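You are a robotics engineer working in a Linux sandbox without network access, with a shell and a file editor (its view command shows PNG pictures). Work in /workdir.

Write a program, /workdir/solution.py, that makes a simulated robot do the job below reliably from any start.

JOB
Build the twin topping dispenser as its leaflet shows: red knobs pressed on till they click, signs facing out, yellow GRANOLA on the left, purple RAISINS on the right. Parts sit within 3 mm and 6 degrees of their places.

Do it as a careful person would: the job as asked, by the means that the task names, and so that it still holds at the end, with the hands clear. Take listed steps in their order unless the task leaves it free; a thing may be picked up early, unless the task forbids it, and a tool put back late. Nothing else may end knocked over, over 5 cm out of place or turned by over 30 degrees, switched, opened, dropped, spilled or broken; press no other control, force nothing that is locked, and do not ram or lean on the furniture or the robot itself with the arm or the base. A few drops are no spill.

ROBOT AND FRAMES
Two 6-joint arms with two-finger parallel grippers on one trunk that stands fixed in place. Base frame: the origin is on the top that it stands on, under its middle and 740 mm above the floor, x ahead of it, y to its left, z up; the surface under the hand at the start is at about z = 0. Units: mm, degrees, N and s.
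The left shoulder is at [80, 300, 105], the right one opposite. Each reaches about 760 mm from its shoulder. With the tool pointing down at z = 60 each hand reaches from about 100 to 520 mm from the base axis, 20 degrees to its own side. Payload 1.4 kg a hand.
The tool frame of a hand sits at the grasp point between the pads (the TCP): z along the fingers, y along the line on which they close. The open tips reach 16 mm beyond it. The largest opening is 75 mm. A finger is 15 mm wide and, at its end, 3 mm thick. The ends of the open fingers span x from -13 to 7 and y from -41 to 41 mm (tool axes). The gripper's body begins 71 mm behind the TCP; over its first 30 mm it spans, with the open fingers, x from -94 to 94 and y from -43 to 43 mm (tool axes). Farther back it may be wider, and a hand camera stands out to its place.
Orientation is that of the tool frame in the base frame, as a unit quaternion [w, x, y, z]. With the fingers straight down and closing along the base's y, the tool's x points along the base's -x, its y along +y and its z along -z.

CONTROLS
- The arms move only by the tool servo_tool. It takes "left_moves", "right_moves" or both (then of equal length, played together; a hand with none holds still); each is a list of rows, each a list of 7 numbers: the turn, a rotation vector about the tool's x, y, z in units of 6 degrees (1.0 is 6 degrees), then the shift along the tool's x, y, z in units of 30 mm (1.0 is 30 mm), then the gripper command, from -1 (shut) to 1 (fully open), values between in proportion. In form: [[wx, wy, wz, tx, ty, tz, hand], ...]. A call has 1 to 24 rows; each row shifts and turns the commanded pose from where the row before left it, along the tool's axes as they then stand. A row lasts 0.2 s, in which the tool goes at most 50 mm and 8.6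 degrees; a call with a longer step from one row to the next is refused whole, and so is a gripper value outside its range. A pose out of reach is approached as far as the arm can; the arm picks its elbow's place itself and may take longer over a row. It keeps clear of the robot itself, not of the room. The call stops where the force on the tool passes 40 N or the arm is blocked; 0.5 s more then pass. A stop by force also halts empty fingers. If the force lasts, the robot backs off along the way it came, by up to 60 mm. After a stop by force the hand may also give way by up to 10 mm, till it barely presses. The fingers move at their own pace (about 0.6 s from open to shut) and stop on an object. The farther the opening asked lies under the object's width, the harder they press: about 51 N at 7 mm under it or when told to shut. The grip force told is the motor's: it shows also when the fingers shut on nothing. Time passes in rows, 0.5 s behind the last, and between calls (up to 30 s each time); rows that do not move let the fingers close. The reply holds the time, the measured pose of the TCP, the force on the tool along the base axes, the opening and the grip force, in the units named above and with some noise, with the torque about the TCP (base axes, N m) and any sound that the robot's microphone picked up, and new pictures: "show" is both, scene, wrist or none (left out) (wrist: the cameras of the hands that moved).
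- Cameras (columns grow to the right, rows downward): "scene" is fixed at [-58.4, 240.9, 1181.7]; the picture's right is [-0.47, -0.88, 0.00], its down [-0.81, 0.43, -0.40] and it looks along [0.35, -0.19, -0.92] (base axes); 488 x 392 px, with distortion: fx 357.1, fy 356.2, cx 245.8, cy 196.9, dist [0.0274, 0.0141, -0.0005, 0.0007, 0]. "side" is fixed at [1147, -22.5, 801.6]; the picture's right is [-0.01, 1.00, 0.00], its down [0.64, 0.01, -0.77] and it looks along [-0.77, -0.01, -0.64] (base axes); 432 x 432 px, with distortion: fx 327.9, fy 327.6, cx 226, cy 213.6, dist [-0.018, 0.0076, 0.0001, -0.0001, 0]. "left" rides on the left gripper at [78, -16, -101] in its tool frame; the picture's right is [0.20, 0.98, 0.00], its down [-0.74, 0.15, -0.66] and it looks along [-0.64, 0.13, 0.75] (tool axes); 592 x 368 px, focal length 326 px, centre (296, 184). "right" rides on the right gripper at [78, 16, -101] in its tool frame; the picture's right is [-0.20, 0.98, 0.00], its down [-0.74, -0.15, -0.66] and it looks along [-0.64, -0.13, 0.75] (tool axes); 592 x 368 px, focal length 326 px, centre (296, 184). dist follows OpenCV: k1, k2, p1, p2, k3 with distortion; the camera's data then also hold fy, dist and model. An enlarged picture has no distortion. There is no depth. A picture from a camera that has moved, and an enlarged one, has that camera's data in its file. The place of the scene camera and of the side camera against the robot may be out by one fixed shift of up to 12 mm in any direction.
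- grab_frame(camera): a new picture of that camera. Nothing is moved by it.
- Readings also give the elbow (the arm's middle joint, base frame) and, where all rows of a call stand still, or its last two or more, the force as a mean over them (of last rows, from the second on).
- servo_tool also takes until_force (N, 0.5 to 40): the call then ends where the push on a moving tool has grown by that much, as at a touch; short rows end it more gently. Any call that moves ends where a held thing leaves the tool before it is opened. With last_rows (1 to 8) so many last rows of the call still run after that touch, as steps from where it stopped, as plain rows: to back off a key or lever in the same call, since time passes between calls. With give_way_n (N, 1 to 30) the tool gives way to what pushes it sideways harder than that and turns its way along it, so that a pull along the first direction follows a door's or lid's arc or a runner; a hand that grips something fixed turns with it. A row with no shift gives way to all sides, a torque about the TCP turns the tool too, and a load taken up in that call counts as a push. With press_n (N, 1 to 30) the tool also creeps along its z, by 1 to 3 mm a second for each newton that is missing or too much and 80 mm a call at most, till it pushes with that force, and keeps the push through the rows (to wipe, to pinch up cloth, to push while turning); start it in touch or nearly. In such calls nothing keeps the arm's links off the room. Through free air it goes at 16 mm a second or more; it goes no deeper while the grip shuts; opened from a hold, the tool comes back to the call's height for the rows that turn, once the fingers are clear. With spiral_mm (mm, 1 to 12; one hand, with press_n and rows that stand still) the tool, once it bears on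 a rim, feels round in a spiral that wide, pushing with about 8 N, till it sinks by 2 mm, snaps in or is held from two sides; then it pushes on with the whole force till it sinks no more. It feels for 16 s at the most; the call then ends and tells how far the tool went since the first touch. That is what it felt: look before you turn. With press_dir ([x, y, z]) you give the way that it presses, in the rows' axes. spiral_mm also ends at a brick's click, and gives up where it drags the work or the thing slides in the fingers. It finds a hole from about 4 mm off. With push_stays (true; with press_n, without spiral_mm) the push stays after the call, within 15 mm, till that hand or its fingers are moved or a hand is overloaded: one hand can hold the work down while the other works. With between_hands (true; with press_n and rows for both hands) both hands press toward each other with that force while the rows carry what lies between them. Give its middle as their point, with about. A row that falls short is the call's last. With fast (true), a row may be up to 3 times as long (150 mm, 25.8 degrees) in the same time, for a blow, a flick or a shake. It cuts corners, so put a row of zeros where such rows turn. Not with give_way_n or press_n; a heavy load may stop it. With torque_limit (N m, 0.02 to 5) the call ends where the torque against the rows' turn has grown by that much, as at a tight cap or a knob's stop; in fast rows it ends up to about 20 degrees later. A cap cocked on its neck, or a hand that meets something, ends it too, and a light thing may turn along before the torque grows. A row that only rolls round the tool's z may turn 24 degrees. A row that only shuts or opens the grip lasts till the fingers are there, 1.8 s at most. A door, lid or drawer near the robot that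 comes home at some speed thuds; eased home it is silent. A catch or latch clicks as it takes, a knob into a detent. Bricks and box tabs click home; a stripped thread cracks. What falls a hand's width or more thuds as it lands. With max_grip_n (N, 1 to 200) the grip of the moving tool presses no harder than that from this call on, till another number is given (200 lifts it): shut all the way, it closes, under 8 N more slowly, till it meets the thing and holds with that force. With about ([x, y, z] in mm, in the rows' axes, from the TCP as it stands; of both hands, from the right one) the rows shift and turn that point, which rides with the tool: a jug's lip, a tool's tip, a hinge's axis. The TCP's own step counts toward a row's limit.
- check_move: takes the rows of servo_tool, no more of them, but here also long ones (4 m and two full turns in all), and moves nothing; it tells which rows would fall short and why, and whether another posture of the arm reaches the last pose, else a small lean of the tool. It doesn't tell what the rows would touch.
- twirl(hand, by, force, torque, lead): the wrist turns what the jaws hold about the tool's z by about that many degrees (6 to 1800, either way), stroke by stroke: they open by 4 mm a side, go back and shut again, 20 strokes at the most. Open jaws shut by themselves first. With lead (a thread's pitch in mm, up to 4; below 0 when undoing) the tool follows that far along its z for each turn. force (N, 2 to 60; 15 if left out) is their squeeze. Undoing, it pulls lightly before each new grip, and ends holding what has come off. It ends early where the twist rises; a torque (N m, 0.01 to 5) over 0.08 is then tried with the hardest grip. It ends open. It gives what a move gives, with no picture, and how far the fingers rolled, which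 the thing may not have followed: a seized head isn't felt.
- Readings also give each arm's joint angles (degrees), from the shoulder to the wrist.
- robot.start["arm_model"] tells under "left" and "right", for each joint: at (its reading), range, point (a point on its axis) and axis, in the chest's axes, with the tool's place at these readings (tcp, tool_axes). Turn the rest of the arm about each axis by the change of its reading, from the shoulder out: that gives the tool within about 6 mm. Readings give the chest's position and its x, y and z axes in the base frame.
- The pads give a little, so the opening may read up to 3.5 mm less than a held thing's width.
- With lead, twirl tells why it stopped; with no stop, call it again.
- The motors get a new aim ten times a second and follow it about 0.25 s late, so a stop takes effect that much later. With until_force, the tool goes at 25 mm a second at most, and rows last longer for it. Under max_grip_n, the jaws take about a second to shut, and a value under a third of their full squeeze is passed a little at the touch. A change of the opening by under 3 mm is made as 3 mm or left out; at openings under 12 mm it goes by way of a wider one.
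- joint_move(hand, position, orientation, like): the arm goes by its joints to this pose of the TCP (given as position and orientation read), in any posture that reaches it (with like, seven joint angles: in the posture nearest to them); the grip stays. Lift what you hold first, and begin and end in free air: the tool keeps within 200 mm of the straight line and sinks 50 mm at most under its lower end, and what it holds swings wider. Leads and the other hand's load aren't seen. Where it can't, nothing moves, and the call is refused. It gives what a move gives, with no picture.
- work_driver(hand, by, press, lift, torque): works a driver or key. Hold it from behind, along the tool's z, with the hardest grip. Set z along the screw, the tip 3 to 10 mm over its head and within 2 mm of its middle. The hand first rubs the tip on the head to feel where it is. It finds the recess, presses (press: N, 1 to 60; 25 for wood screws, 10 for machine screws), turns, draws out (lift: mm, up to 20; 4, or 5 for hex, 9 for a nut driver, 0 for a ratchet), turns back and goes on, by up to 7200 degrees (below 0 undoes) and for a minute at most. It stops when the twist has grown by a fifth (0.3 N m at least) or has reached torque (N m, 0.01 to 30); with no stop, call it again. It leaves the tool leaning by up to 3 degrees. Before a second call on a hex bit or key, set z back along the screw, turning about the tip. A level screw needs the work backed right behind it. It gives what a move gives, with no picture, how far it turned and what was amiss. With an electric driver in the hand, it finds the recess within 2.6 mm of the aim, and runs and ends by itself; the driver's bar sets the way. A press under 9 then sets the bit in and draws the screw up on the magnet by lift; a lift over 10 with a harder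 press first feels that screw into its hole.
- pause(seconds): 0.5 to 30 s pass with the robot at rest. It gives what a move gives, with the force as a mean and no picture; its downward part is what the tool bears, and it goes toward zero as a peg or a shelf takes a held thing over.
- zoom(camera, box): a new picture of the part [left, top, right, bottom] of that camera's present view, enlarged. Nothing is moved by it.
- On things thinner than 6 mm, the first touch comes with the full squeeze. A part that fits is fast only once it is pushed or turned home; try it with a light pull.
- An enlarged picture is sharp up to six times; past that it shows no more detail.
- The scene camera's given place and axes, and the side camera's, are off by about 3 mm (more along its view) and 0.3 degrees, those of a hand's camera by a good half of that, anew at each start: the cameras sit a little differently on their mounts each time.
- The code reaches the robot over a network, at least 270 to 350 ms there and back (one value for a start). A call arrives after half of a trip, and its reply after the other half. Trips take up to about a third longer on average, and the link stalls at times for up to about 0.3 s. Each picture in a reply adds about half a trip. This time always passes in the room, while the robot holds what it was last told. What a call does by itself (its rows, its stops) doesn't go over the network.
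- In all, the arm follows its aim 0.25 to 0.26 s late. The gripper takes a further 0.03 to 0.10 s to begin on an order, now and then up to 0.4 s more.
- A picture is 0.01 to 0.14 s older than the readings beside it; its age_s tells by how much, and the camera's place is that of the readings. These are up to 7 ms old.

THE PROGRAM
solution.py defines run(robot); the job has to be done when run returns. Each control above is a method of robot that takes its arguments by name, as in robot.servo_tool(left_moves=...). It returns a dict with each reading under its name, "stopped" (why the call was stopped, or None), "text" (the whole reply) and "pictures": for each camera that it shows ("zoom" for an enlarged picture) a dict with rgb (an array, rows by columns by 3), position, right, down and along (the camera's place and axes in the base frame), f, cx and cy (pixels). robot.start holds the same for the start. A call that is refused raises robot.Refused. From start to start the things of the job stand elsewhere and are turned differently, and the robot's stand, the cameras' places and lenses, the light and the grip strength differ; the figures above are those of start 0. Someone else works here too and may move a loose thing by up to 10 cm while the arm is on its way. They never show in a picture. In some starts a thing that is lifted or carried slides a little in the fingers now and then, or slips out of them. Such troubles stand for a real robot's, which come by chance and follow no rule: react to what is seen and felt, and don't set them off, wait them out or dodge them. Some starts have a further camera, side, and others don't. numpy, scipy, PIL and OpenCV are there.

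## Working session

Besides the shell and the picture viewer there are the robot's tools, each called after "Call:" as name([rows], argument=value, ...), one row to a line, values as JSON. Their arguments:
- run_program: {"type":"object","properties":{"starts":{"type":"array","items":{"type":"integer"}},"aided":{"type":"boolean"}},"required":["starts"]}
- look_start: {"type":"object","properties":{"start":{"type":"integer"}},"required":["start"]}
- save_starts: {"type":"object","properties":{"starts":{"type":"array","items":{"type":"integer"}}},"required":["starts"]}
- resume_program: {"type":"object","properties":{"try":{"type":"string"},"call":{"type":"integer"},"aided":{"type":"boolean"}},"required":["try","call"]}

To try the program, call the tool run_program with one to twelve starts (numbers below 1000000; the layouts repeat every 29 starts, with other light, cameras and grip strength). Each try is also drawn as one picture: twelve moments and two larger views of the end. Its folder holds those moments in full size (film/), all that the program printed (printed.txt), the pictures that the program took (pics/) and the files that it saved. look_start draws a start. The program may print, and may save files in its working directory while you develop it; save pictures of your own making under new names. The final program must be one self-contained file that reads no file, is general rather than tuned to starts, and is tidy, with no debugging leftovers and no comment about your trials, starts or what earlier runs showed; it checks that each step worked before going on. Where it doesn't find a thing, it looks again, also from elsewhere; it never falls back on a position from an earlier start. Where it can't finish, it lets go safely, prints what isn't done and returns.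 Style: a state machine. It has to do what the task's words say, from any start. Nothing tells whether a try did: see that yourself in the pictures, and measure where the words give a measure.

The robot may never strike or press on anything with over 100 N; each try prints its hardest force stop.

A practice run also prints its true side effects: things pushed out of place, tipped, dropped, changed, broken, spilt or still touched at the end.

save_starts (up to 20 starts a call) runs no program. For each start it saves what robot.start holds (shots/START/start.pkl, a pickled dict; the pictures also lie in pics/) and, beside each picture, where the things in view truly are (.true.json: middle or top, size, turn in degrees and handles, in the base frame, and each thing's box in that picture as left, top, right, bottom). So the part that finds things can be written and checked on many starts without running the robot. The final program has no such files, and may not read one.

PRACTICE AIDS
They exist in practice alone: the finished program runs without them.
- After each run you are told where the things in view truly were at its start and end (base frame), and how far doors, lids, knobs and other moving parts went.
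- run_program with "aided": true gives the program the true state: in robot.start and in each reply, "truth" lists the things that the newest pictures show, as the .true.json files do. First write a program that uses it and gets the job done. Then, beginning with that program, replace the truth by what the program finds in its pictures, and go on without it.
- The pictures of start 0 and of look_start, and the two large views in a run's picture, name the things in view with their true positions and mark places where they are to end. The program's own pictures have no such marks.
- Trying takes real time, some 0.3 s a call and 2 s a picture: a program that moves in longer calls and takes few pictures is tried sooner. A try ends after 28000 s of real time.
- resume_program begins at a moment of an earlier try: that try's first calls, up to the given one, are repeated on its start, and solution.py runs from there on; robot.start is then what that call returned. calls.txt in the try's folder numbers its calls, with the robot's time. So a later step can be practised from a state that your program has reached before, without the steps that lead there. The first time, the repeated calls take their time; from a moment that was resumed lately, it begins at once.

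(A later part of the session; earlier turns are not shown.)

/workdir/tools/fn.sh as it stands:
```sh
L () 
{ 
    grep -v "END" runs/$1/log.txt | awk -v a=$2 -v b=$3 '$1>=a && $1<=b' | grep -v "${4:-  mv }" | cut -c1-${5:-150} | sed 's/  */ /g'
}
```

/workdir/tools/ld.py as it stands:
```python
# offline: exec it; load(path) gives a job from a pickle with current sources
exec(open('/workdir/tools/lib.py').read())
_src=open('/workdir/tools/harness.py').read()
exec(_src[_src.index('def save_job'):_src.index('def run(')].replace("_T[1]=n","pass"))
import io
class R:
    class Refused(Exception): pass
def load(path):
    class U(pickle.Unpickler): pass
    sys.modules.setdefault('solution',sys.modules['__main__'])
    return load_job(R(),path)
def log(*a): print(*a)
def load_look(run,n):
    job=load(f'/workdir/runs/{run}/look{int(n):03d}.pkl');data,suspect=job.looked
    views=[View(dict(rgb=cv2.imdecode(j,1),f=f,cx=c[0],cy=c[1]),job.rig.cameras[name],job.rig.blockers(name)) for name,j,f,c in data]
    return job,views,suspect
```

```bash
cd /workdir && grep -n "^7[0-2][0-9]" runs/040_start65/calls.txt | cut -c1-120 | sed -n 4,27p; cat tools/lk.py | head -30; python tools/lk.py 040_start65 3 0.8 123 124 125 127 129 130 131
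```

```text
703:703 1077.8 s zoom
704:704 1083.8 s servo_tool
705:705 1084.0 s grab_frame
706:706 1084.8 s zoom
707:707 1085.2 s zoom
708:708 1086.3 s zoom
709:709 1088.5 s servo_tool
710:710 1088.8 s grab_frame
711:711 1089.5 s zoom
712:712 1089.9 s zoom
713:713 1091.0 s zoom
714:714 1094.0 s servo_tool
715:715 1094.3 s grab_frame
716:716 1094.9 s zoom
717:717 1095.3 s zoom
718:718 1096.5 s zoom
719:719 1097.2 s grab_frame
720:720 1097.9 s zoom
721:721 1098.3 s zoom
722:722 1099.5 s zoom
723:723 1102.4 s servo_tool
724:724 1102.7 s grab_frame
725:725 1103.4 s zoom
726:726 1106.8 s check_move
# montage of looks (re-fitted with current sources): lk.py rundir cols scale n[:view[:x,y,w,h]] ...   (n with suffix b = before the fit, r = raw)
exec(open('/workdir/tools/ld.py').read())
d,cols,sc=sys.argv[1],int(sys.argv[2]),float(sys.argv[3]);ims=[]
for a in sys.argv[4:]:
    n,*rest=a.split(':');job,views,sus=load_look(d,n.rstrip('br'))
    if n[-1] not in 'br':
        L=sus.local if sus else None;fit,ch=job.sight.study(views,sus);print(end="" if ch is None else "CHANGE %s "%twist(ch))
        if sus: print(n,sus.kind.name,twist(inv(L)@sus.local),fit.seen[sus],round(fit.support[sus],2))
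    for k,v in enumerate(views):
        if rest and str(k) not in rest[0]: continue
        im=draw(v,job.bench.things if n[-1]!='r' else [],job.sight.hiders(),scale=sc,gain=1.3,gap=6)
        if len(rest)>1: x,y,w,h=(int(float(t)*sc) for t in rest[1].split(','));im=im[y:y+h,x:x+w].copy()
        cv2.putText(im,n,(3,14),0,.5,(255,255,255),1);ims.append(im)
mont(ims,'/workdir/v/a.png',cols)
123 granola [-0.    0.    0.    0.01  0.   -0.  ] 0 0.0
124 granola [ 0.   -0.   -0.02  0.01  0.18 -0.02] 123 0.53
125 granola [-0.    0.    0.01 -0.   -0.   -0.  ] 5 0.68
127 granola [-0.  0. -0. -0. -0.  0.] 0 0.0
129 granola [-0.   -0.   -0.02  0.01 -0.   -0.  ] 16 0.51
130 granola [-0.   -0.   -0.05  0.02 -0.01 -0.01] 52 0.69
CHANGE [ 0.   -0.    1.24 -2.64  0.72  0.  ] 131 raisins [-0.    0.   -0.07 -0.01  0.05 -0.01] 29 0.56
```

View /workdir/v/a.png

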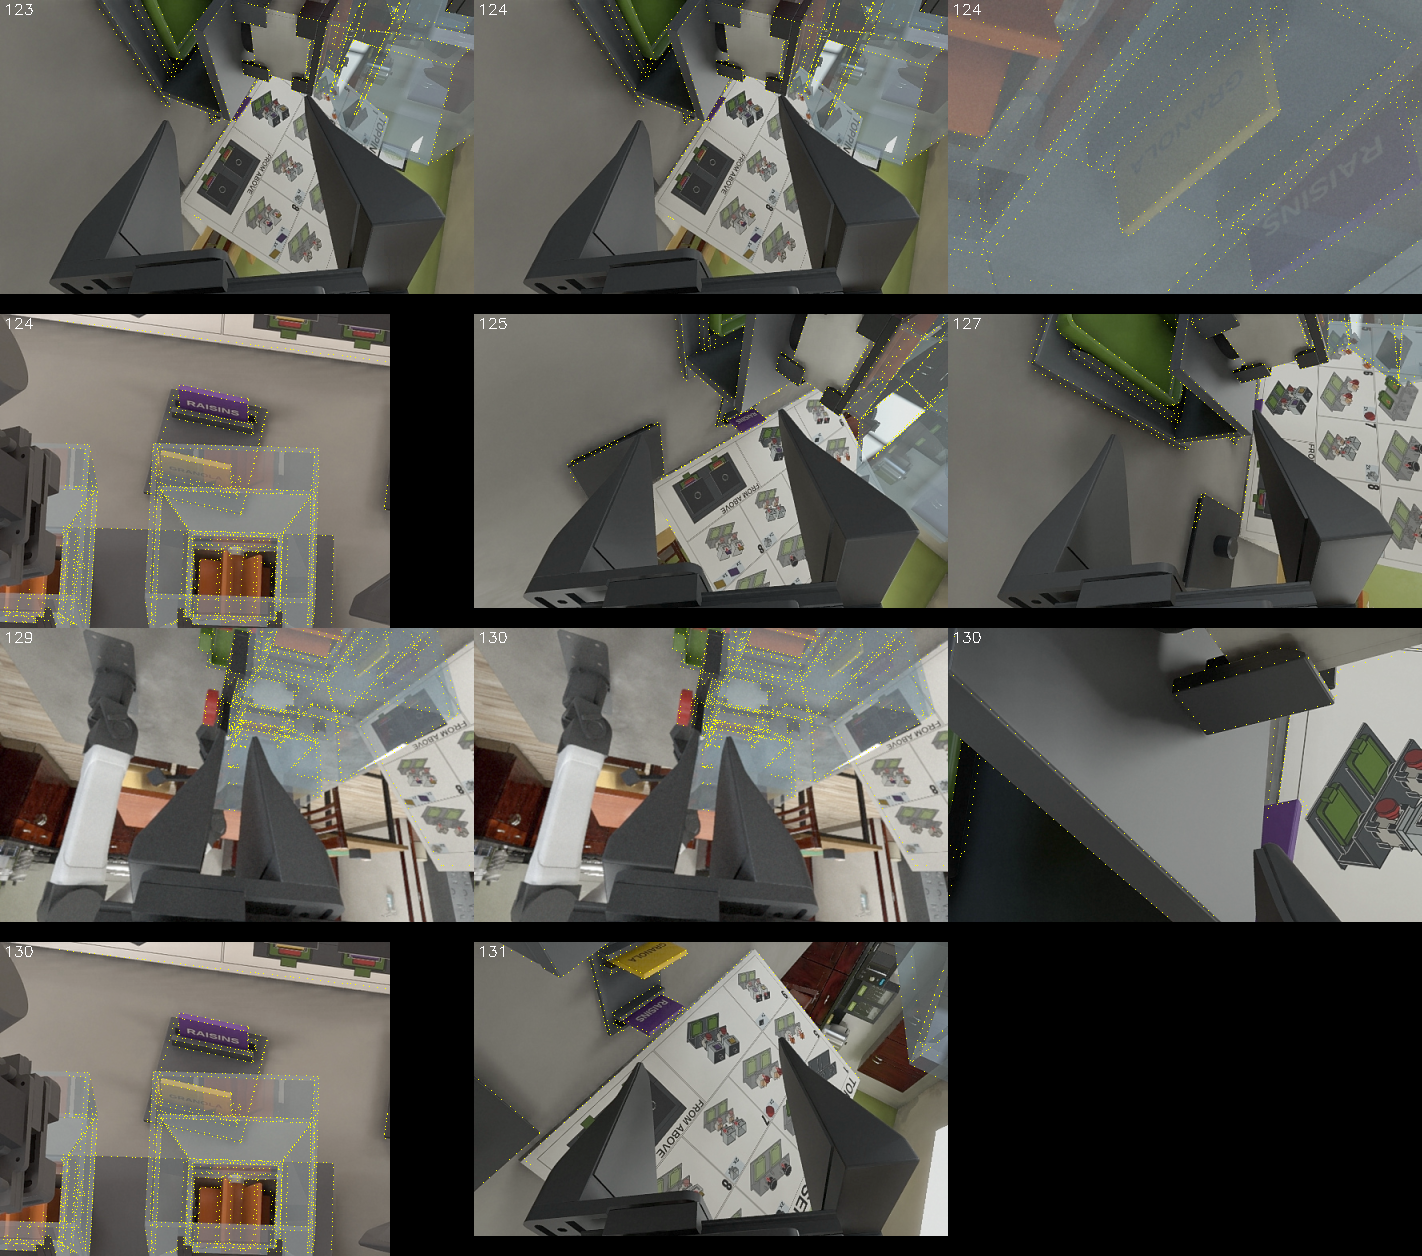

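```bash
cd /workdir && grep -n "def hides" -B2 -A16 src/b_shape.py; grep -n "class Shape" -A42 src/b_shape.py; grep -n "def unhidden" -A16 src/d_vision.py; grep -n "def hopper_shape" -A22 src/c_models.py
```

```text
148-        return ndimage.map_coordinates(self.field, cells, order=1) + np.linalg.norm(points - near, axis=-1)
149-
150:    def hides(self, eye, points):
151-        """Which of the points lie behind this shape as seen from the eye, all in its own frame."""
152-        hidden = np.zeros(len(points), bool)
153-        rays = (points - eye).astype(np.float32)
154-        reach = np.linalg.norm(rays, axis=1)
155-        offset = self.hider_middles - eye
156-        ahead = offset @ (rays / reach[:, None]).T
157-        radii = self.hider_radii[:, None]
158-        close = ((offset ** 2).sum(1)[:, None] - ahead ** 2 < radii ** 2) & (ahead - radii < reach)
159-        for k in np.flatnonzero(close.any(1)):
160-            which = np.flatnonzero(close[k] & ~hidden)
161-            planes = self.hiders[k]
162-            rate = planes[:, :3] @ rays[which].T
163-            rate[np.abs(rate) < 1e-6] = 1e-6
164-            meet = -(planes[:, :3] @ eye + planes[:, 3]).astype(np.float32)[:, None] / rate
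165-            enter = np.where(rate < 0, meet, 0).max(0, initial=0)
166-            hidden[which] = enter < np.where(rate > 0, meet, 1).min(0, initial=1)
33:class Shape:
34-    """A rigid thing made of convex pieces. It knows its edges, what it hides and how far away it is."""
35-
36-    def __init__(self, tint=None):
37-        self.tint = tint
38-        self.corners, self.lines, self.pieces, self.inner = [], [], [], []
39-
40-    def piece(self, corners, at=None, clear=False, edges=True, tinted=True):
41-        corners = corners if at is None else apply(at, corners)
42-        hull = ConvexHull(corners)
43-        planes = hull.equations
44-        self.pieces.append((np.unique(planes.round(5), axis=0), not clear, corners))
45-        if tinted:
46-            mix = np.random.default_rng(len(self.pieces)).dirichlet([0.3] * len(corners), int(hull.area / 40) + 1)
47-            self.inner.extend(mix @ corners)
48-        first = len(self.corners)
49-        self.corners.extend(corners)
50-        for face, others in enumerate(hull.neighbors if edges else []):
51-            for k, other in enumerate(others):
52-                n1, n2 = planes[face, :3], planes[other, :3]
53-                if face < other and n1 @ n2 < 0.9999:
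54-                    i, j = np.delete(hull.simplices[face], k) + first
55-                    self.lines.append((i, j, n1, n2, n1 @ n2 > 0.94, clear, True))
56-
57-    def box(self, x, y, z, **how):
58-        self.piece(box_corners(x, y, z), **how)
59-
60-    def lathe(self, profile, at=None, sides=24, stretch=(0, 0)):
61-        """Edges of a body of revolution, its quarters drawn apart by stretch. The profile (r, z) runs with the
62-        material on its left; where it bends by little, only the outline shows."""
63-        at = np.eye(4) if at is None else at
64-        first = len(self.corners)
65-        self.corners.extend(apply(at, swept(profile, sides, stretch).reshape(-1, 3)))
66-        run = unit(np.diff(profile, axis=0))
67-
68-        def normal(band, k):
69-            a = (k + 1) * 2 * np.pi / sides
70-            return at[:3, :3] @ (run[band, 1] * np.cos(a), run[band, 1] * np.sin(a), -run[band, 0])
71-
72-        for band, k in itertools.product(range(len(run)), range(sides)):
73-            i = first + band * sides + k
74-            if band:
75-                j, rounded = first + band * sides + (k + 1) % sides, run[band - 1] @ run[band] > 0.85
151:def unhidden(view, points, nodes):
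152-    """Indices of the points that the view shows and that none of the nodes hides."""
153-    index, eye = np.flatnonzero(view.shows(points)), view.camera.pose[:3, 3]
154-    for node in nodes:
155-        if len(index):
156-            U = inv(node.pose)
157-            index = index[~node.shape.hides(apply(U, eye), apply(U, points[index]))]
158-    return index
159-
160-
161-def facing_edges(view, node, gap):
162-    """Indices of the node's edge points that face the view, about gap pixels apart."""
163-    shape = node.shape
164-    rays = shape.points - apply(inv(node.pose), view.camera.pose[:3, 3])
165-    distance = np.linalg.norm(rays, axis=1)
166-    index = np.flatnonzero(shape.rank < EDGE_STEP * view.f / (distance * gap))
167-    rays = rays[index] / distance[index, None]
81:def hopper_shape():
82-    s = Shape("clear")
83-    funnel = np.array([(a - d, b * (a - d), z) for a, z in ((29, 27.7), (48, 49.5)) for d in (0, 2.5) for b in (-1, 1)])
84-    for quarter in turns(Z, 4):
85-        s.box((45.5, 48), (-48, 45.5), (49.5, 106), at=quarter, clear=True)
86-        s.piece(funnel, quarter, clear=True)
87-        s.box((26.5, 29), (-29, 26.5), (7.8, 27.7), at=quarter, clear=True, tinted=False)
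88-        s.box((29, 32.5), (-32.5, 29), (11.7, 16.2), at=quarter, tinted=False)
89-    corner_plates(s, 12, 0, 3, tinted=False)
90-    s.box((-30, 30), (-55.8, -48), (64.4, 67.4), tinted=False)
91-    for side in BOTH_SIDES:
92-        s.box((26.7, 30), (-54, -48), (67.4, 92.3), at=side, tinted=False)
93-        s.box((21.6, 30), (-55.8, -54), (67.4, 92.3), at=side, tinted=False)
94-    return s.finish()
95-
96-
97-def sign_shape(tint):
98-    s = Shape(tint)
99-    s.box((-25, 25), (-2, 2), (0, 36))
100-    return s.finish()
101-
102-
103-def cover_shape():
```

```bash
cd /workdir && . tools/fn.sh; L 040_start67 1321 1505 "  mv " 200 | head -70
```

```text
1321.3 c732 HEARD heard: snap
1328.1 c735 == leave_knob knob left st 1 cost 0.5 w 42 [ 0.0 -32.0 0.0] [ 0.0 -4.0 0.0] cpu 259
1328.1 c738 look134 le+ri+si 0.7s d [-0.1 -0.2 -0.1 0.1 0.0 -0.1] *148/0.42 sta 326/0.56 whe 284/0.34 hop 119/0.35
1335.1 c741 == choose cpu 260
1335.1 c743 == approach hopper left st 0 relay cost 8.5 w 2 [ 0.0 0.0 20.0] [0.0 0.0 0.0] cpu 282
1366.5 c746 look135 le 0.1s d [ 0.0 -0.0 -0.0 -0.1 0.1 -0.0] *205/0.20 
1366.5 c748 look136 le+si+sc 0.3s d [ 0.0 0.0 -0.2 -0.0 0.2 0.0] *1435/0.28 
1372.6 c751 look137 le 0.2s d [-0.0 0.0 0.0 -0.1 0.0 -0.0] *471/0.33 
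1372.6 c751 == grasp hopper left st 0 relay cost 8.5 w 2 [ 0.0 0.0 20.0] [0.0 0.0 0.0] cpu 284
1379.7 c755 == carry hopper left st 0 relay cost 8.5 w 4 [ 0.0 0.0 20.0] [0.0 0.0 0.0] cpu 284
1379.7 c756 look138 le 0.3s d [ 0.5 0.1 -0.0 0.2 2.1 0.1] *760/0.32 
1388.9 c759 look139 le 0.5s d [ 0.1 -0.1 -0.0 0.2 0.3 -0.1] *759/0.29 sta 151/0.43 whe 28/0.34 rac 56/0.11 hop 179/0.12 pan 43/0.26
1393.0 c760 == set_down hopper left st 0 relay cost 6.6 w 4 [ 0.0 0.0 20.0] [0.0 0.0 0.0] cpu 290
1395.2 c763 FOLLOW 0.14>0.14 [0.0 0.0]
1395.2 c763 look140 le 0.7s d [ 0.1 -0.0 0.0 0.1 0.2 0.1] *761/0.28 sta 168/0.14 rac 38/0.24 hop 80/0.09 pan 39/0.08
1395.2 c763 PRINT set_down: the stand isn't where it was
1395.2 c763 == recover hopper left st 0 relay cost 6.6 w 4 [ 0.0 0.0 20.0] [0.0 0.0 0.0] cpu 290
1395.2 c763 FORGET stand [ 287.2 -355.8 54.1]
1395.2 c763 == survey cpu 290
1413.1 c776 ADD stand [ 287.1 -355.8 54.0] 1.07 
1413.1 c776 == carry hopper left st 0 relay cost 6.6 w 4 [ 0.0 0.0 20.0] [0.0 0.0 0.0] cpu 294
1413.1 c777 look141 le 0.2s d [ 0.5 0.1 -0.1 -0.1 1.1 0.5] *764/0.26 
1435.1 c781 look142 le 0.3s d [-0.0 0.0 0.1 -0.0 -0.1 -0.1] *766/0.32 whe 26/0.27 whe 31/0.24 hop 32/0.29
1438.5 c782 == set_down hopper left st 0 relay cost 6.5 w 4 [ 0.0 0.0 20.0] [0.0 0.0 0.0] cpu 300
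1438.5 c783 FOLLOW 0.16>0.16 [0.0 0.0]
1438.5 c783 look143 le 0.7s d [ 0.0 -0.0 -0.0 0.0 0.1 0.1] *766/0.28 hop 41/0.12 pan 41/0.25 sta 193/0.16
1438.5 c783 PRINT set_down: the stand isn't where it was
1438.5 c783 == recover hopper left st 0 relay cost 6.5 w 4 [ 0.0 0.0 20.0] [0.0 0.0 0.0] cpu 301
1438.5 c783 FORGET stand [ 287.4 -355.5 54.0]
1438.5 c783 == survey cpu 301
1448.1 c794 ADD stand [ 287.1 -355.7 54.0] 1.08 
1448.1 c794 == carry hopper left st 0 relay cost 6.5 w 4 [ 0.0 0.0 20.0] [0.0 0.0 0.0] cpu 305
1448.1 c795 look144 le 0.3s d [ 0.0 -0.1 -0.1 0.2 0.1 0.1] *767/0.27 
1469.8 c799 look145 le 0.3s d [-0.1 0.0 0.1 -0.1 -0.2 -0.1] *767/0.32 whe 30/0.27 hop 31/0.33
1473.2 c800 == set_down hopper left st 0 relay cost 6.5 w 4 [ 0.0 0.0 20.0] [0.0 0.0 0.0] cpu 311
1474.2 c802 FOLLOW 0.15>0.15 [0.0 0.0]
1474.2 c802 look146 le 0.7s d [ 0.1 -0.0 -0.0 0.0 0.2 0.1] *767/0.28 hop 41/0.16 pan 41/0.26 sta 193/0.15
1474.2 c802 PRINT set_down: the stand isn't where it was
1474.2 c802 == recover hopper left st 0 relay cost 6.5 w 4 [ 0.0 0.0 20.0] [0.0 0.0 0.0] cpu 312
1474.2 c802 FORGET stand [ 287.4 -355.5 54.0]
1474.2 c802 == survey cpu 312
1483.7 c813 == lay_aside hopper left st 0 relay cost 6.5 w 4 [ 0.0 0.0 20.0] [0.0 0.0 0.0] cpu 315
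1501.7 c816 FORGET hopper [ 199.8 -100.3 57.5]
```

```bash
cd /workdir && sed -n 1,222p src/i_sight.py
```

```text
# ---------------------------------------------------------------- finding things and keeping track of them

TABLE_LOW, TABLE_HIGH = np.array([-60.0, -840.0]), np.array([760.0, 840.0])
ON_TABLE = (0.05, 0.05, 2.5, 2.0, 2.0, 0.05)
SHIFTED = (0.05, 0.05, 7, 7, 7, 0.05)
IN_HAND = (1.2, 2.0, 1.2, 1.0, 0.5, 1.0)
SLID = (1.5, 14, 1.5, 4, 0.5, 5)
SEATED = (0.7, 0.7, 1.5, 1.0, 1.0, 1.0)
ASKEW = (4, 4, 4, 2, 2, 6)
PINNED = (0.05, 0.05, 0.05, 0.3, 0.3, 0.3)
FOUND, PRESENT, BEARING, PROOF = 0.72, 0.17, 0.23, 0.4
CONVINCING = {"stand": 0.26, "pan": 0.26, "rack": 0.3, "hopper": 0.2, "leaflet": 0.2}


class Lost(Setback):
    def __init__(self, thing):
        super().__init__(f"the {thing.kind.name} isn't where it was")
        self.thing = thing


def table_points(step):
    """Points of the table that an arm can reach."""
    points = np.mgrid[TABLE_LOW[0]:TABLE_HIGH[0]:step, TABLE_LOW[1]:TABLE_HIGH[1]:step, 0:1].reshape(3, -1).T
    return points[np.hypot(points[:, 0] - 60, np.abs(points[:, 1]) - 300) < 730]


class Search:
    """Slides a shape's edges and colour over the table as one view shows it, block by block and level by level."""

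    LEVEL, BLOCK, RIM = 15.0, 420.0, 270.0

    def __init__(self, view, cell):
        self.view, self.cell, self.layers, self.maps = view, cell, {}, {}
        self.low = TABLE_LOW - self.RIM
        self.grid = np.moveaxis(np.mgrid[tuple(slice(a, b, cell) for a, b in zip(self.low, TABLE_HIGH + 2 * self.RIM))], 0, -1)

    def layer(self, level, channel):
        """Edges of one direction, or one tint, as they would lie at the height of a level."""
        if level not in self.maps:
            pixels, depth = self.view.project(np.dstack([self.grid, np.full(self.grid.shape[:2], level * self.LEVEL)]))
            pixels = np.where(depth[..., None] > 20, pixels, -9).clip(-9, 9999).round().astype(np.int16)
            blocked = cv2.remap(self.view.sight, pixels, None, cv2.INTER_NEAREST) < depth
            self.maps[level] = np.where(blocked[..., None], np.int16(-9), pixels)
        if (level, channel) not in self.layers:
            if isinstance(channel, str):
                colours = cv2.remap(cv2.blur(self.view.rgb, (3, 3)), self.maps[level], None, cv2.INTER_NEAREST)
                layer = 100 * self.view.likeness(colours, channel) * (self.maps[level][..., 0] >= 0)
            else:
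                image = self.view.edge_maps(3 if self.cell < 4 else 5)[channel]
                layer = cv2.remap(image.view(np.uint8), self.maps[level], None, cv2.INTER_NEAREST).view(np.int8)
            self.layers[level, channel] = layer.astype(np.int8)
        return self.layers[level, channel]

    def tally(self, points, channels, count):
        """The mean over the points of their layers, for each shift of them within a block."""
        eye = self.view.camera.pose[:3, 3]
        levels = np.round(points[:, 2] / self.LEVEL).astype(int)
        slid = eye + (points - eye) * ((eye[2] - levels * self.LEVEL) / (eye[2] - points[:, 2]))[:, None]
        cells = np.round((slid[:, :2] - self.low) / self.cell).astype(int) - count // 2
        total = np.zeros((count, count), np.int16)
        for (i, j), level, channel in zip(cells.clip(0, np.array(self.grid.shape[:2]) - count).tolist(), levels.tolist(), channels):
            total += self.layer(level, channel)[i:i + count, j:j + count]
        return total / np.float32(100 * len(points))

    def candidates(self, kind, rests):
        """Likely poses, the best first. The leaflet is taken to face the robot."""
        shape, view, found, large = kind.shape, self.view, [], kind.name == "leaflet"
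        size = min(self.BLOCK, 0.4 * view.camera.pose[2, 3])
        count = int(size / self.cell) + 2
        middles = np.unique((table_points(40)[view.shows(table_points(40)), :2] - TABLE_LOW) // size, axis=0)
        for (x, y), rest in itertools.product(TABLE_LOW + (middles + 0.5) * size, rests):
            period = kind.period(rest)
            yaws = np.linspace(0, period, int(np.radians(period) * shape.radius / (2.0 * self.cell)) + 1, endpoint=False)
            best, best_yaw = np.full((count, count), -1, np.float32), np.zeros((count, count))
            for yaw in yaws if period > 20 else [0]:
                node = Node(flat(x, y, yaw) @ rest, shape=shape)
                if large and node.pose[0, 1] < 0.5:
                    continue
                index = facing_edges(view, node, shape.radius * view.f / (9 * norm(view.camera.pose[:3, 3] - (x, y, 0))))
                eye = apply(inv(node.pose), view.camera.pose[:3, 3])
                index = index[~shape.hides(eye, shape.points[index] + 0.3 * shape.out[index])]
                if len(index) < 8:
                    continue
                points, _, normal, _ = edge_geometry(view, node, index[np.argsort(shape.rank[index])[:90]])
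                inside, around = (self.tally(p, [shape.tint] * len(p), count)
                                  for p in (apply(node.pose, shape.inner[:40 if large else 14]), view.surroundings(node)))
                variety = min(0.4 + 4 * np.linalg.eigvalsh(normal.T @ normal / len(normal))[0], 1)
                score = variety * self.tally(points, direction_bins(normal).tolist(), count) + 0.35 * (inside - around)
                best_yaw[score > best] = yaw
                best = np.maximum(best, score)
            peaks = (best == ndimage.maximum_filter(best, int(shape.radius / self.cell / 2) + 3)) & (best > 0.15)
            found += [(best[i, j], flat(x + (i - count // 2) * self.cell, y + (j - count // 2) * self.cell, best_yaw[i, j]) @ rest)
                      for i, j in np.argwhere(peaks)]
        return sorted(found, key=lambda pair: -pair[0])


class Sight:
    """Fits the things on the bench to what the cameras show."""

    def __init__(self, bench):
        self.bench, self.rig, self.belief = bench, bench.rig, bench.rig.belief
        self.views, self.overview, self.phantoms = [], None, []

    def hiders(self, but=None):
        return [t for t in self.bench.things if t is not but] + [f for arm in self.rig.arms.values() for f in arm.fingers]

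    def middles(self):
        return np.array([t.middle for t in self.bench.things])

    def missing(self):
        return [name for name, count in STOCK.items() if len(self.bench.all(name)) < count]

    def trial(self, views, kind, pose, spread, about, but=None):
        """Fit a thing of that kind near a pose, with the cameras as they are."""
        belief, node = Belief(), Node(pose, shape=kind.shape)
        belief.doubt(node, spread, about=about)
        fit = Fit(belief, views, [node], self.hiders(but))
        fit.align(views[0], [node])
        return node, fit.refine()

    def find(self, view):
        """Add what the view shows of the missing things. Those that were there before may have fallen over."""
        searches = {}
        for name in self.missing():
            kind = self.bench.kinds[name]
            if name == "rack":
                signs = [t for t in self.bench.things if t.kind.name in SIGNS and t.parent is None]
                poses = [(0.5, sign.pose @ shift(0, y, -4)) for sign in signs for y in (-26, 26)]
            else:
                cell = 6.0 if kind.shape.radius > 120 else 3.0
                fallen = kind.rests[1:] * any(t.kind is kind and t.handled for t in self.bench.lost)
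                poses = searches.setdefault(cell, Search(view, cell)).candidates(kind, [kind.delivered, *fallen])
            rated = [self.rate(view, kind, *pair) for pair in [p for p in poses[:80] if self.plausible(view, kind, p[1])][:8]]
            for worth, pose in sorted(rated, key=lambda pair: -pair[0]):
                if worth * self.disfavour(pose) > FOUND * kind.clarity ** 0.5 and name in self.missing() and self.plausible(view, kind, pose):
                    self.add(kind, pose)

    def disfavour(self, pose):
        """Less is expected of a spot for each find there that came to nothing."""
        return 0.8 ** sum(norm(pose[:2, 3] - spot) < 30 for spot in self.phantoms)

    def convinces(self, thing):
        least = CONVINCING.get(thing.kind.name, 0.42) * self.disfavour(thing.pose)
        return self.rate(self.views[0], thing.kind, 0, thing.pose, thing)[0] > least

    def reconsider(self, view, thing):
        """A thing that fell may lie on another side than it seemed from afar."""
        kind = thing.kind
        near = [pose for _, pose in Search(view, 3.0).candidates(kind, kind.rests) if norm(apply(pose, kind.shape.middle) - thing.middle) < 35]
        rated = [self.rate(view, kind, 0, pose, thing) for pose in (thing.pose, *near[:10])]
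        thing.lie_at(max(rated, key=lambda pair: pair[0])[1])
        thing.fell = False
        self.unsettle(thing)

    def add(self, kind, pose):
        """Put a thing on the bench; a lost one of its kind comes back with all that rides on it."""
        lost = [t for t in self.bench.lost if t.kind is kind]
        thing = max(lost, key=lambda t: t.handled) if lost else Thing(kind, pose)
        if lost:
            self.bench.lost.remove(thing)
            thing.fell = thing.handled
            if kind.name == "stand":
                pose = min((pose @ look for look in kind.looks), key=lambda T: apart(T, thing.pose)[1])
            if kind.name in SIGNS and pose[2, 2] < 0.9:
                pose = min(pose, pose @ hinged(kind.shape.middle, Y, 180), key=lambda T: apart(T, thing.pose)[0])
        thing.lie_at(pose)
        thing.proven = False
        self.bench.things.append(thing)
        self.unsettle(thing)

    def forget(self, thing):
        if thing in self.bench.things:
            self.bench.things.remove(thing)
            self.bench.lost.append(thing)
            self.phantoms += [thing.pose[:2, 3]] * (not thing.proven)
        thing.station = None

    def rate(self, view, kind, score, pose, but=None):
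        """How well a thing of that kind can be made to fit near a pose, in edges and colour, and the pose that does."""
        rated, spread = [], max(3, kind.shape.radius / 25)
        for look in kind.looks:
            node, fit = self.trial([view], kind, pose @ look, (0.05, 0.05, 3, spread, spread, 0.05), shift(pose[:3, 3]), but)
            support = fit.support[node] * min(fit.seen[node] / max(20, 0.4 * kind.shape.radius), 1)
            tint = ramp(view.tint_of(node, self.hiders(but)), 0.1, 0.6 if kind.shape.tint in (*HUES, "paper") else 0.3)
            rated.append(((score + support) * (0.3 + 0.7 * tint), node.pose))
        return max(rated, key=lambda pair: pair[0])

    def plausible(self, view, kind, pose):
        """A part is within reach and has table around it, and nothing lies within another thing."""
        if kind.holds and np.hypot(pose[0, 3] - 60, abs(pose[1, 3]) - 300) > 700:
            return False
        if kind.holds and view.share(view.surroundings(Node(pose, shape=kind.shape)), "grey", []) < 0.35:
            return False
        balls, middle = carry(pose, skin_balls(kind.shape)), apply(pose, kind.shape.middle)
        others = [t for t in self.bench.things if not {kind.name, t.kind.name} <= {"rack", *SIGNS} and t.parent not in self.bench.lost]
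        inside = [np.all(np.abs(apply(inv(t.pose), middle) - t.shape.middle) < (t.shape.upper - t.shape.lower) / 2)
                  for t in others if t.kind.name not in ("stand", "pan")]
        return not any(inside) and thing_gaps(balls, others).min() > -0.5 and ball_gaps(balls, self.rig.blockers(None)).min() > -25

    def fit(self, views):
        fit = Fit(self.belief, views, self.bench.things, self.hiders())
        for view in views:
            fit.align(view, self.bench.things)
        return fit.refine((10, 5, 3))

    def audit(self, views, thing):
        """Add the views' evidence for each way round that a loose thing might be to what earlier ones gave,
        and turn it if another way leads."""
        looks = thing.looks
        if len(looks) == 1 or thing.station is not None or any(t.parent is thing for t in self.bench.things):
            return
        spread = PINNED if thing.kind.holds else ON_TABLE
        trials = [self.trial(views, thing.kind, thing.pose @ look, spread, shift(thing.middle), thing) for look in looks]
        votes = thing.votes + np.array([fit.evidence(node) for node, fit in trials])
        best = votes.argmax() if votes.max() > votes[0] + 6 else 0
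        thing.votes, thing.looks = np.roll(votes, -best), list(inv(looks[best]) @ np.roll(looks, -best, 0))
        if best:
            thing.pose, thing.tumbled = trials[best][0].pose, thing.tumbled or looks[best][2, 2] < 0
            self.unsettle(thing)
```

```bash
cd /workdir && sed -n 263,340p src/i_sight.py; python tools/lk.py 040_start67 2 1.1 139 140 143 146
```

```text
    def study(self, views, suspect=None):
        """Fit all things to the views. Gives the fit and, if the suspect rather seems to have been shifted, the
        change that this takes."""
        fit, change = self.follow_stand(self.fit(views)), None
        if suspect is not None:
            about, _, worst = self.doubts(suspect)
            floor, best = -np.inf, 1.1 * fit.evidence(suspect) + 1.5
            guesses = [suspect.pose @ misfit for misfit in suspect.kind.misfits[:None if isinstance(suspect.parent, Thing) else 1]]
            if suspect.station is not None:
                seat = suspect.kind.twin(self.bench.seat(suspect.kind, suspect.station), suspect.pose)
                floor, guesses = seat[2, 3] - 2, guesses + [seat]
            for guess in guesses:
                node, trial = self.trial(views, suspect.kind, guess, worst, about, suspect)
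                if trial.evidence(node) > best and node.pose[2, 3] > floor:
                    way, angle = apart(node.pose, suspect.pose)
                    best, change = trial.evidence(node), inv(suspect.pose) @ node.pose if way > 1.5 or angle > 2 else None
        return fit, change

    def look(self, thing, arm, afar=False):
        """Look at a thing with an arm's camera and, if wanted or needed, with the others that see it."""
        for each in self.bench.things:
            about, usual, _ = self.doubts(each)
            self.belief.doubt(each, np.multiply(usual, 0.2 if usual is IN_HAND else 0.04), 1.0, about)
        views = self.views = [self.rig.view(arm.name)]
        if not afar:
            fit, change = self.study(views, thing)
            if change is None and fit.evidence(thing) > 7:
                return self.conclude(fit, thing)
            fit.undo()
        points = apply(thing.pose, thing.shape.skin)
        frame = np.vstack([points, thing.middle + 48 * np.vstack([np.eye(3), -np.eye(3)])])
        shares = {c: self.rig.sees(c, points) for c in self.rig.cameras if c != arm.name}
        views += filter(None, [self.rig.view(c, frame) for c in sorted(shares, key=lambda c: -shares[c])[:2] if shares[c] > 0.3])
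        fit, change = self.study(views, thing)
        if change is not None:
            fit.undo()
            thing.local = thing.local @ change
            self.unsettle(thing)
            fit = self.fit(views)
        if thing.carried and len(views) > 1 and self.cross_check(views[1:], thing):
            fit = self.fit(views)
        return self.conclude(fit, thing)

    def cross_check(self, views, load):
        """One edge of a thin part is easily taken for the next, and its own hand's camera hardly tells how far off
        the work is. Shift the hand if the views from the side ask for that, and tell whether they did."""
        (here, tied), (there, free) = (self.trial(views, load.kind, load.pose, spread, shift(load.middle), load)
                                       for spread in (PINNED, np.multiply(PINNED, 10)))
        if free.evidence(there) < 1.15 * tied.evidence(here) + 3:
            return False
        hand = load.parent
        hand.pose = moved(hand.pose, apply(there.pose, load.shape.middle) - load.middle)
        self.belief.doubt(hand, WOBBLE, 1.0)
        self.unsettle(load)
        return True

    def conclude(self, fit, thing):
        """The thing and the stand have to be there. Other things that don't show where they should are to be proven anew."""
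        for each, least in ((thing, 15), *((stand, 60) for stand in self.bench.all("stand"))):
            if fit.seen[each] > least and fit.support[each] < PRESENT * each.kind.clarity:
                fit.undo()
                raise Lost(each)
        for each in fit.things:
            bears = each.station is not None and each.kind.name in BASES
            floor = BEARING if bears else PRESENT * (each.parent is None and each.kind.clarity == 1)
            each.proven &= each is thing or fit.seen[each] < 60 + 140 * bears or fit.support[each] >= floor
        self.accept(fit)
        self.audit(fit.views, thing)
        return fit

    def accept(self, fit):
        """Take a fit to close views for good. It proves the things that it shows clearly."""
        fit.accept()
        for thing in fit.things:
            thing.proven |= fit.seen[thing] > 25 and fit.support[thing] > PROOF * thing.kind.clarity and not thing.fell

    def chart(self):
        self.bench.chart.update(self.overview, self.bench.things)
CHANGE [ 0.6  -0.49 -0.07  0.67  1.17  0.69] 139 hopper [ 0.12 -0.1  -0.01  0.16  0.3  -0.08] 759 0.29
140 hopper [ 0.07 -0.05  0.01  0.05  0.21  0.08] 761 0.28
143 hopper [ 0.03 -0.01 -0.03  0.01  0.14  0.07] 766 0.28
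146 hopper [ 0.1  -0.03 -0.02  0.02  0.23  0.07] 766 0.27
```

View /workdir/v/a.png

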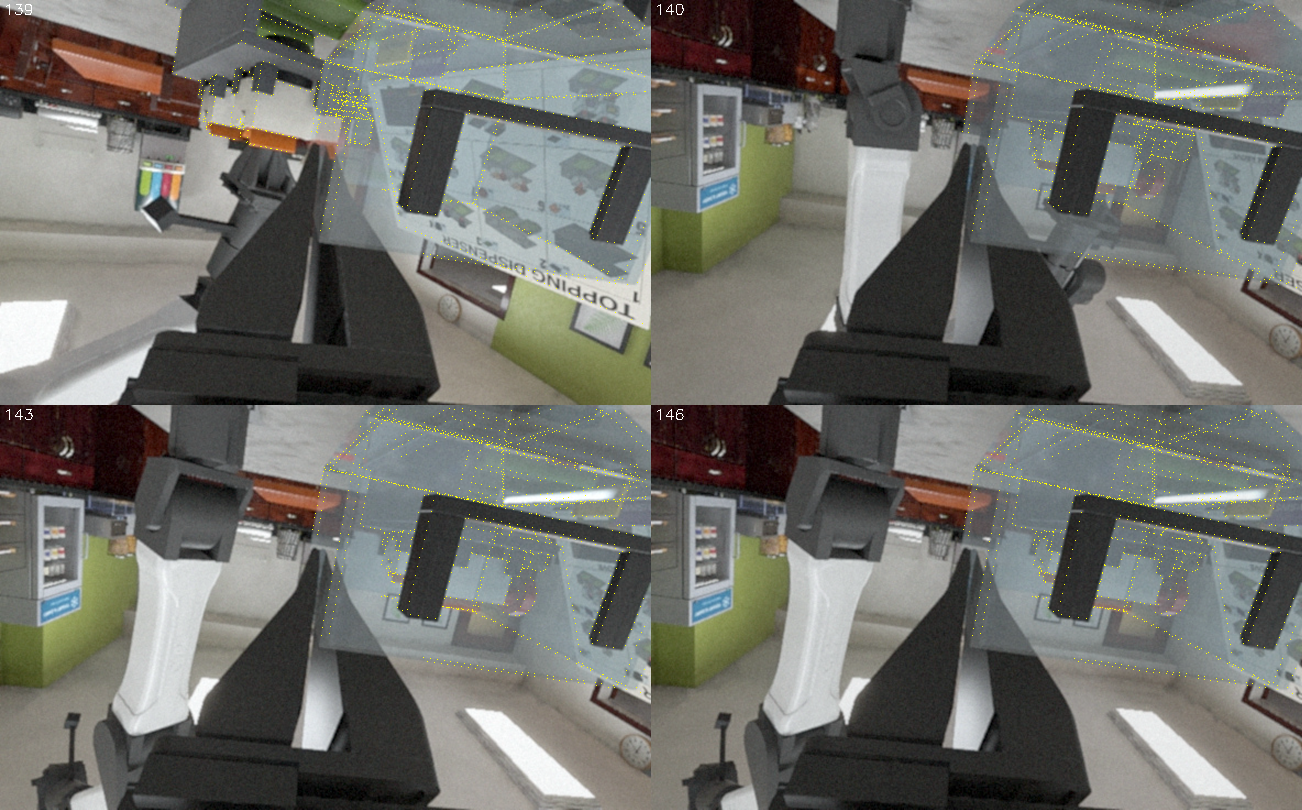

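```bash
cd /workdir && sed -n 100,168p src/b_shape.py; sed -n 161,347p src/d_vision.py
```

```text
        self.skin = spread_out(np.vstack([self.points, self.inner]), int(15 + 0.7 * self.radius))
        self.inner = np.random.default_rng(0).permutation(np.array(self.inner))[:40]
        self.sample_distances()
        return self

    def sample_edges(self, V):
        """Put points along the edges, leaving out those that are seams or lie inside."""
        i, j, n1, n2, smooth, clear, hulled = (np.array(c) for c in zip(*self.lines))
        length = np.linalg.norm(V[i] - V[j], axis=1)
        count = np.where(length < 1.2, 0, np.maximum(1, length // EDGE_STEP)).astype(int)
        line = np.repeat(np.arange(len(i)), count)
        along = (np.concatenate([np.arange(c) for c in count]) + 0.5) / count[line]
        points = V[i[line]] + along[:, None] * (V[j] - V[i])[line]
        run, out = unit(V[j] - V[i])[line], unit(n1 + n2)[line]
        angles = np.radians(np.arange(3, 360, 10))[:, None, None]
        ring = points + 0.12 * (np.cos(angles) * out + np.sin(angles) * cross(run, out))
        filled = np.zeros(ring.shape[:2], bool)
        for planes, _, corners in self.pieces:
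            near = np.all((points > corners.min(0) - 0.2) & (points < corners.max(0) + 0.2), axis=1)
            filled[:, near] |= (ring[:, near] @ planes[:, :3].T + planes[:, 3]).max(-1) < 1e-4
        share = filled.mean(0)
        keep = ~hulled[line] | (np.abs(share - 0.5) > 0.04) & (share < 0.9) | smooth[line] & (share < 0.55)
        hollow = hulled[line] & (share > 0.55)
        free = -(filled * 1.0 - 0.5)[:, :, None] * (ring - points)
        out = np.where(hollow[:, None], unit(free.sum(0)), out)
        self.points, self.run, self.out, self.hollow = points[keep], run[keep], out[keep], hollow[keep]
        self.line, self.along = line[keep], along[keep]
        self.n1, self.n2, self.smooth, self.clear = (a[self.line] for a in (n1, n2, smooth, clear))
        self.rank = (np.arange(len(self.line)) * 0.618034) % 1

    def sample_distances(self):
        """A grid of distances: from the pieces' faces close by, from the nearest filled cell farther off."""
        self.cell = float(np.clip(self.radius / 45, 2.0, 7.0))
        self.origin = self.lower - FIELD_BORDER
        size = ((self.upper + FIELD_BORDER - self.origin) / self.cell).astype(int) + 2
        near = np.full(size, 99, np.float32)
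        for planes, _, corners in self.pieces:
            low, high = (((c - self.origin) / self.cell).astype(int) for c in (corners.min(0), corners.max(0)))
            part = tuple(slice(a - 3, b + 5) for a, b in zip(low, high))
            grid = np.moveaxis(np.mgrid[part], 0, -1) * self.cell + self.origin
            near[part] = np.minimum(near[part], (grid @ planes[:, :3].T + planes[:, 3]).max(-1))
        far = ndimage.distance_transform_edt(near > 0.5 * self.cell).astype(np.float32) * self.cell
        self.field = np.where(near < 2 * self.cell, np.where(far > near + self.cell, far - 0.5 * self.cell, near), far)

    def distance(self, points):
        """How far points in the shape's own frame are from it."""
        near = np.clip(points, self.origin, self.upper + FIELD_BORDER)
        cells = np.moveaxis((near - self.origin) / self.cell, -1, 0)
        return ndimage.map_coordinates(self.field, cells, order=1) + np.linalg.norm(points - near, axis=-1)

    def hides(self, eye, points):
        """Which of the points lie behind this shape as seen from the eye, all in its own frame."""
        hidden = np.zeros(len(points), bool)
        rays = (points - eye).astype(np.float32)
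        reach = np.linalg.norm(rays, axis=1)
        offset = self.hider_middles - eye
        ahead = offset @ (rays / reach[:, None]).T
        radii = self.hider_radii[:, None]
        close = ((offset ** 2).sum(1)[:, None] - ahead ** 2 < radii ** 2) & (ahead - radii < reach)
        for k in np.flatnonzero(close.any(1)):
            which = np.flatnonzero(close[k] & ~hidden)
            planes = self.hiders[k]
            rate = planes[:, :3] @ rays[which].T
            rate[np.abs(rate) < 1e-6] = 1e-6
            meet = -(planes[:, :3] @ eye + planes[:, 3]).astype(np.float32)[:, None] / rate
            enter = np.where(rate < 0, meet, 0).max(0, initial=0)
            hidden[which] = enter < np.where(rate > 0, meet, 1).min(0, initial=1)
        return hidden

def facing_edges(view, node, gap):
    """Indices of the node's edge points that face the view, about gap pixels apart."""
    shape = node.shape
    rays = shape.points - apply(inv(node.pose), view.camera.pose[:3, 3])
    distance = np.linalg.norm(rays, axis=1)
    index = np.flatnonzero(shape.rank < EDGE_STEP * view.f / (distance * gap))
    rays = rays[index] / distance[index, None]
    face1, face2 = (rays * shape.n1[index]).sum(1), (rays * shape.n2[index]).sum(1)
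    crease = (np.minimum(face1, face2) < 0) | shape.clear[index] | shape.hollow[index]
    across = np.linalg.norm(cross(rays, shape.run[index]), axis=1)
    dense = shape.rank[index] < EDGE_STEP * view.f * across / (distance[index] * gap)
    return index[np.where(shape.smooth[index], face1 * face2 < 0, crease) & dense & (across > 0.35)]


def visible_edges(view, node, others, gap):
    index = facing_edges(view, node, gap)
    points = apply(node.pose, node.shape.points[index] + 0.3 * node.shape.out[index])
    return index[unhidden(view, points, [node] + [o for o in others if o is not node])]


def edge_geometry(view, node, index):
    """World points, their pixels, the edges' normals in the picture and the pixels' rate per mm."""
    T, C = node.pose, view.camera.pose
    points = apply(T, node.shape.points[index])
    c = (points - C[:3, 3]) @ C[:3, :3]
    c[:, 2] = np.maximum(c[:, 2], 1.0)
    ray = c[:, :2] / c[:, 2:]
    run = node.shape.run[index] @ T[:3, :3].T @ C[:3, :3]
    tangent = unit(run[:, :2] - ray * run[:, 2:])
    normal = np.c_[-tangent[:, 1], tangent[:, 0]]
    rate = np.c_[normal, -(normal * ray).sum(1)] * (view.f / c[:, 2:])
    return points, view.centre + view.f * ray, normal, rate @ C[:3, :3].T


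def direction_bins(normal):
    return np.round(np.arctan2(normal[:, 1], normal[:, 0]) * 8 / np.pi).astype(int) % 8


def edge_peaks(view, pixels, normal, reach):
    """The three clearest edges across each model edge: their offsets and how sure they are."""
    steps = np.arange(-reach - 2, reach + 3, dtype=np.float32)
    taps = np.array([-3, -1.5, 0, 1.5, 3], np.float32)
    n = normal.astype(np.float32)[:, None, None, :]
    grid = pixels.astype(np.float32)[:, None, None, :] + n * steps[:, None, None] \
        + n[..., ::-1] * np.float32([1, -1]) * taps[:, None]
    image = cv2.remap(view.levels(), grid.reshape(len(pixels), -1, 2), None, cv2.INTER_LINEAR,
                      borderMode=cv2.BORDER_REPLICATE)
    profile = image.reshape(len(pixels), len(steps), len(taps), 3).mean(2)
    slope = np.sqrt(((profile[:, 2:] - profile[:, :-2]) ** 2).mean(2)) / 2
    before, here, after = slope[:, :-2], slope[:, 1:-1], slope[:, 2:]
    height = np.where((here > before) & (here >= after), here, 0)
    best = np.argsort(-height, axis=1)[:, :3]
    before, here, after, height = (np.take_along_axis(a, best, 1) for a in (before, here, after, height))
    offset = steps[2:-2][best] + np.clip(0.5 * (after - before) / np.maximum(2 * here - before - after, 1e-6), -1, 1)
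    sure = height ** 2 / (height ** 2 + (4.5 * view.grain()) ** 2 + (0.25 * height[:, :1]) ** 2)
    return offset, sure ** 2


# ---------------------------------------------------------------- fitting shapes to pictures


class Fit:
    """Moves all doubtful nodes within their doubt till the things' edges meet those in the views."""

    def __init__(self, belief, views, things, hiders):
        self.belief, self.views, self.things, self.hiders = belief, views, things, hiders
        chains = [n for end in things + [v.camera for v in views] for n in end.chain()]
        self.free = [n for n in dict.fromkeys(chains) if n in belief.slots]
        self.slots = np.concatenate([belief.slots[n] for n in self.free])
        ends = np.cumsum([n.basis.shape[1] for n in self.free])
        self.columns = {n: slice(end - n.basis.shape[1], end) for n, end in zip(self.free, ends)}
        self.origin = [n.local for n in self.free]
        self.covariance = belief.covariance[np.ix_(self.slots, self.slots)]
        self.prior = self.hessian = np.linalg.inv(self.covariance)
        self.error, self.rough = np.zeros(len(self.slots)), self.covariance
        self.support, self.seen = {}, {}

    def move_to(self, error):
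        self.error = error
        for node, origin in zip(self.free, self.origin):
            node.local = origin @ untwist(node.basis @ error[self.columns[node]])

    def jacobian(self, view, node, points, rate):
        motion = np.zeros((6, len(self.slots)))
        for sign, end in ((1, node), (-1, view.camera)):
            T = np.eye(4)
            for link in end.chain():
                T = T @ link.local
                if link in self.columns:
                    spin, slide = np.radians(T[:3, :3] @ link.basis[:3]), T[:3, :3] @ link.basis[3:]
                    motion[:, self.columns[link]] += sign * np.vstack([spin, slide + cross(T[:3, 3], spin.T).T])
        return np.hstack([cross(points, rate), rate]) @ motion

    def template(self, view, pairs):
        parts = [edge_geometry(view, node, index) for node, index in pairs]
        rows = [self.jacobian(view, node, part[0], part[3]) for (node, _), part in zip(pairs, parts)]
        return np.concatenate([p[1] for p in parts]), np.concatenate([p[2] for p in parts]), np.concatenate(rows)

    def align(self, view, things):
        """Find the things roughly, by sliding their edges over the view in likely attitudes."""
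        pairs = [(t, visible_edges(view, t, self.hiders, 8)) for t in things]
        total = sum(len(index) for _, index in pairs)
        if total < 12:
            return
        pairs = [(t, index[::1 + total // 130]) for t, index in pairs]
        pixels, normal, J = self.template(view, pairs)
        sliding = np.linalg.solve(normal.T @ normal + 0.01 * np.eye(2), normal.T @ J)
        bending = J - normal @ sliding
        slide_spread = sliding @ self.rough @ sliding.T + 4 * np.eye(2)
        gain = self.rough @ sliding.T @ np.linalg.inv(slide_spread)
        root = np.linalg.cholesky(self.rough - gain @ sliding @ self.rough + 1e-9 * np.eye(len(J.T)))
        _, sizes, modes = np.linalg.svd(bending @ root / np.sqrt(len(J)), full_matrices=False)
        reach = int(min(3 * np.sqrt(np.linalg.eigvalsh(slide_spread)[-1]), 120))
        if reach < 9 and sizes[0] < 2:
            return
        counts = np.minimum((sizes[:3] / 1.6).astype(int), (4, 2, 1))
        steps = np.arange(-reach, reach + 1, 2)
        shifts = np.stack(np.meshgrid(steps, steps), -1)
        unlikely = 0.004 * (shifts @ np.linalg.inv(slide_spread) * shifts).sum(-1)
        maps = np.pad(view.edge_maps(3), ((0, 0), (reach, reach), (reach, reach)))
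        start, best = self.error, (-np.inf, self.error)
        for amounts in itertools.product(*(np.arange(-c, c + 1) * 2.4 / (c + 0.5) for c in counts)):
            error = start + root @ modes[:3].T @ amounts
            self.move_to(error)
            pixels = np.concatenate([view.project(apply(t.pose, t.shape.points[index]))[0] for t, index in pairs])
            pixels = np.clip(pixels.round().astype(int), 0, view.size - 1)
            score = np.zeros(unlikely.shape, np.int16)
            for (u, v), k in zip(pixels.tolist(), direction_bins(normal).tolist()):
                score += maps[k, v:v + 2 * reach + 1:2, u:u + 2 * reach + 1:2]
            score = score / (100 * len(pixels)) - unlikely - 0.004 * np.square(amounts).sum()
            if score.max() > best[0]:
                best = score.max(), error + gain @ shifts.reshape(-1, 2)[score.argmax()]
        self.move_to(best[1])
        self.rough = np.linalg.inv(np.linalg.inv(self.rough) + J.T @ J / len(J))

    def refine(self, reaches=(8, 4, 3)):
        """Sets, for each thing, how many of its edge points are seen and what share of them is met."""
        pairs, met = [], np.zeros(0)
        for stage, reach in enumerate(reaches):
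            if stage == 0 or reaches[stage - 1] > 4:
                pairs = [(v, t, visible_edges(v, t, self.hiders, 7)) for v in self.views for t in self.things]
                pairs = [pair for pair in pairs if len(pair[2]) > 2]
            if not pairs:
                break
            parts = []
            for view, thing, index in pairs:
                points, pixels, normal, rate = edge_geometry(view, thing, index)
                slack = np.hypot(0.45, 0.12 * np.linalg.norm(rate, axis=1))
                crowd = np.full(len(index), 1 / (2 + len(index) / 40))
                parts.append((self.jacobian(view, thing, points, rate), *edge_peaks(view, pixels, normal, reach),
                              slack, crowd))
            J, offset, sure, slack, crowd = (np.concatenate(c) for c in zip(*parts))
            step = np.zeros(len(self.error))
            for width in np.geomspace(0.5 * reach, 0.12 * reach, 6):
                spread = np.hypot(width, slack)
                like = sure * np.exp(-0.5 * ((offset - (J @ step)[:, None]) / spread[:, None]) ** 2)
                share = like / (0.12 + like.sum(1, keepdims=True))
                weight = share.sum(1) * crowd / spread ** 2
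                aim = (share * offset).sum(1) / np.maximum(share.sum(1), 1e-9)
                self.hessian = self.prior + J.T @ (J * weight[:, None])
                step = np.linalg.solve(self.hessian, J.T @ (weight * aim) - self.prior @ self.error)
            self.move_to(self.error + step)
            met = (sure * np.exp(-0.5 * ((offset - (J @ step)[:, None]) / (slack[:, None] + 0.35)) ** 2)).max(1)
        owners = np.array([self.things.index(t) for _, t, index in pairs for _ in index], int)
        for k, thing in enumerate(self.things):
            self.seen[thing] = int((owners == k).sum())
            self.support[thing] = float(met[owners == k].sum() / max(self.seen[thing], 1)) if pairs else 0.0
        return self

    def evidence(self, thing):
        """How many more of the thing's edge points are met than would be by chance."""
        return self.seen[thing] * (self.support[thing] - 0.22)

    def undo(self):
        self.move_to(np.zeros(len(self.error)))

    def accept(self):
        """Hand what was learnt on to all other nodes in the belief."""
        belief = self.belief
        gain = belief.covariance[:, self.slots] @ self.prior
        change = gain @ self.error
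        covariance = belief.covariance - gain @ (self.covariance - np.linalg.inv(self.hessian)) @ gain.T
        belief.covariance = (covariance + covariance.T) / 2
        for node, slots in belief.slots.items():
            if node not in self.columns:
                node.local = node.local @ untwist(node.basis @ change[slots])
```

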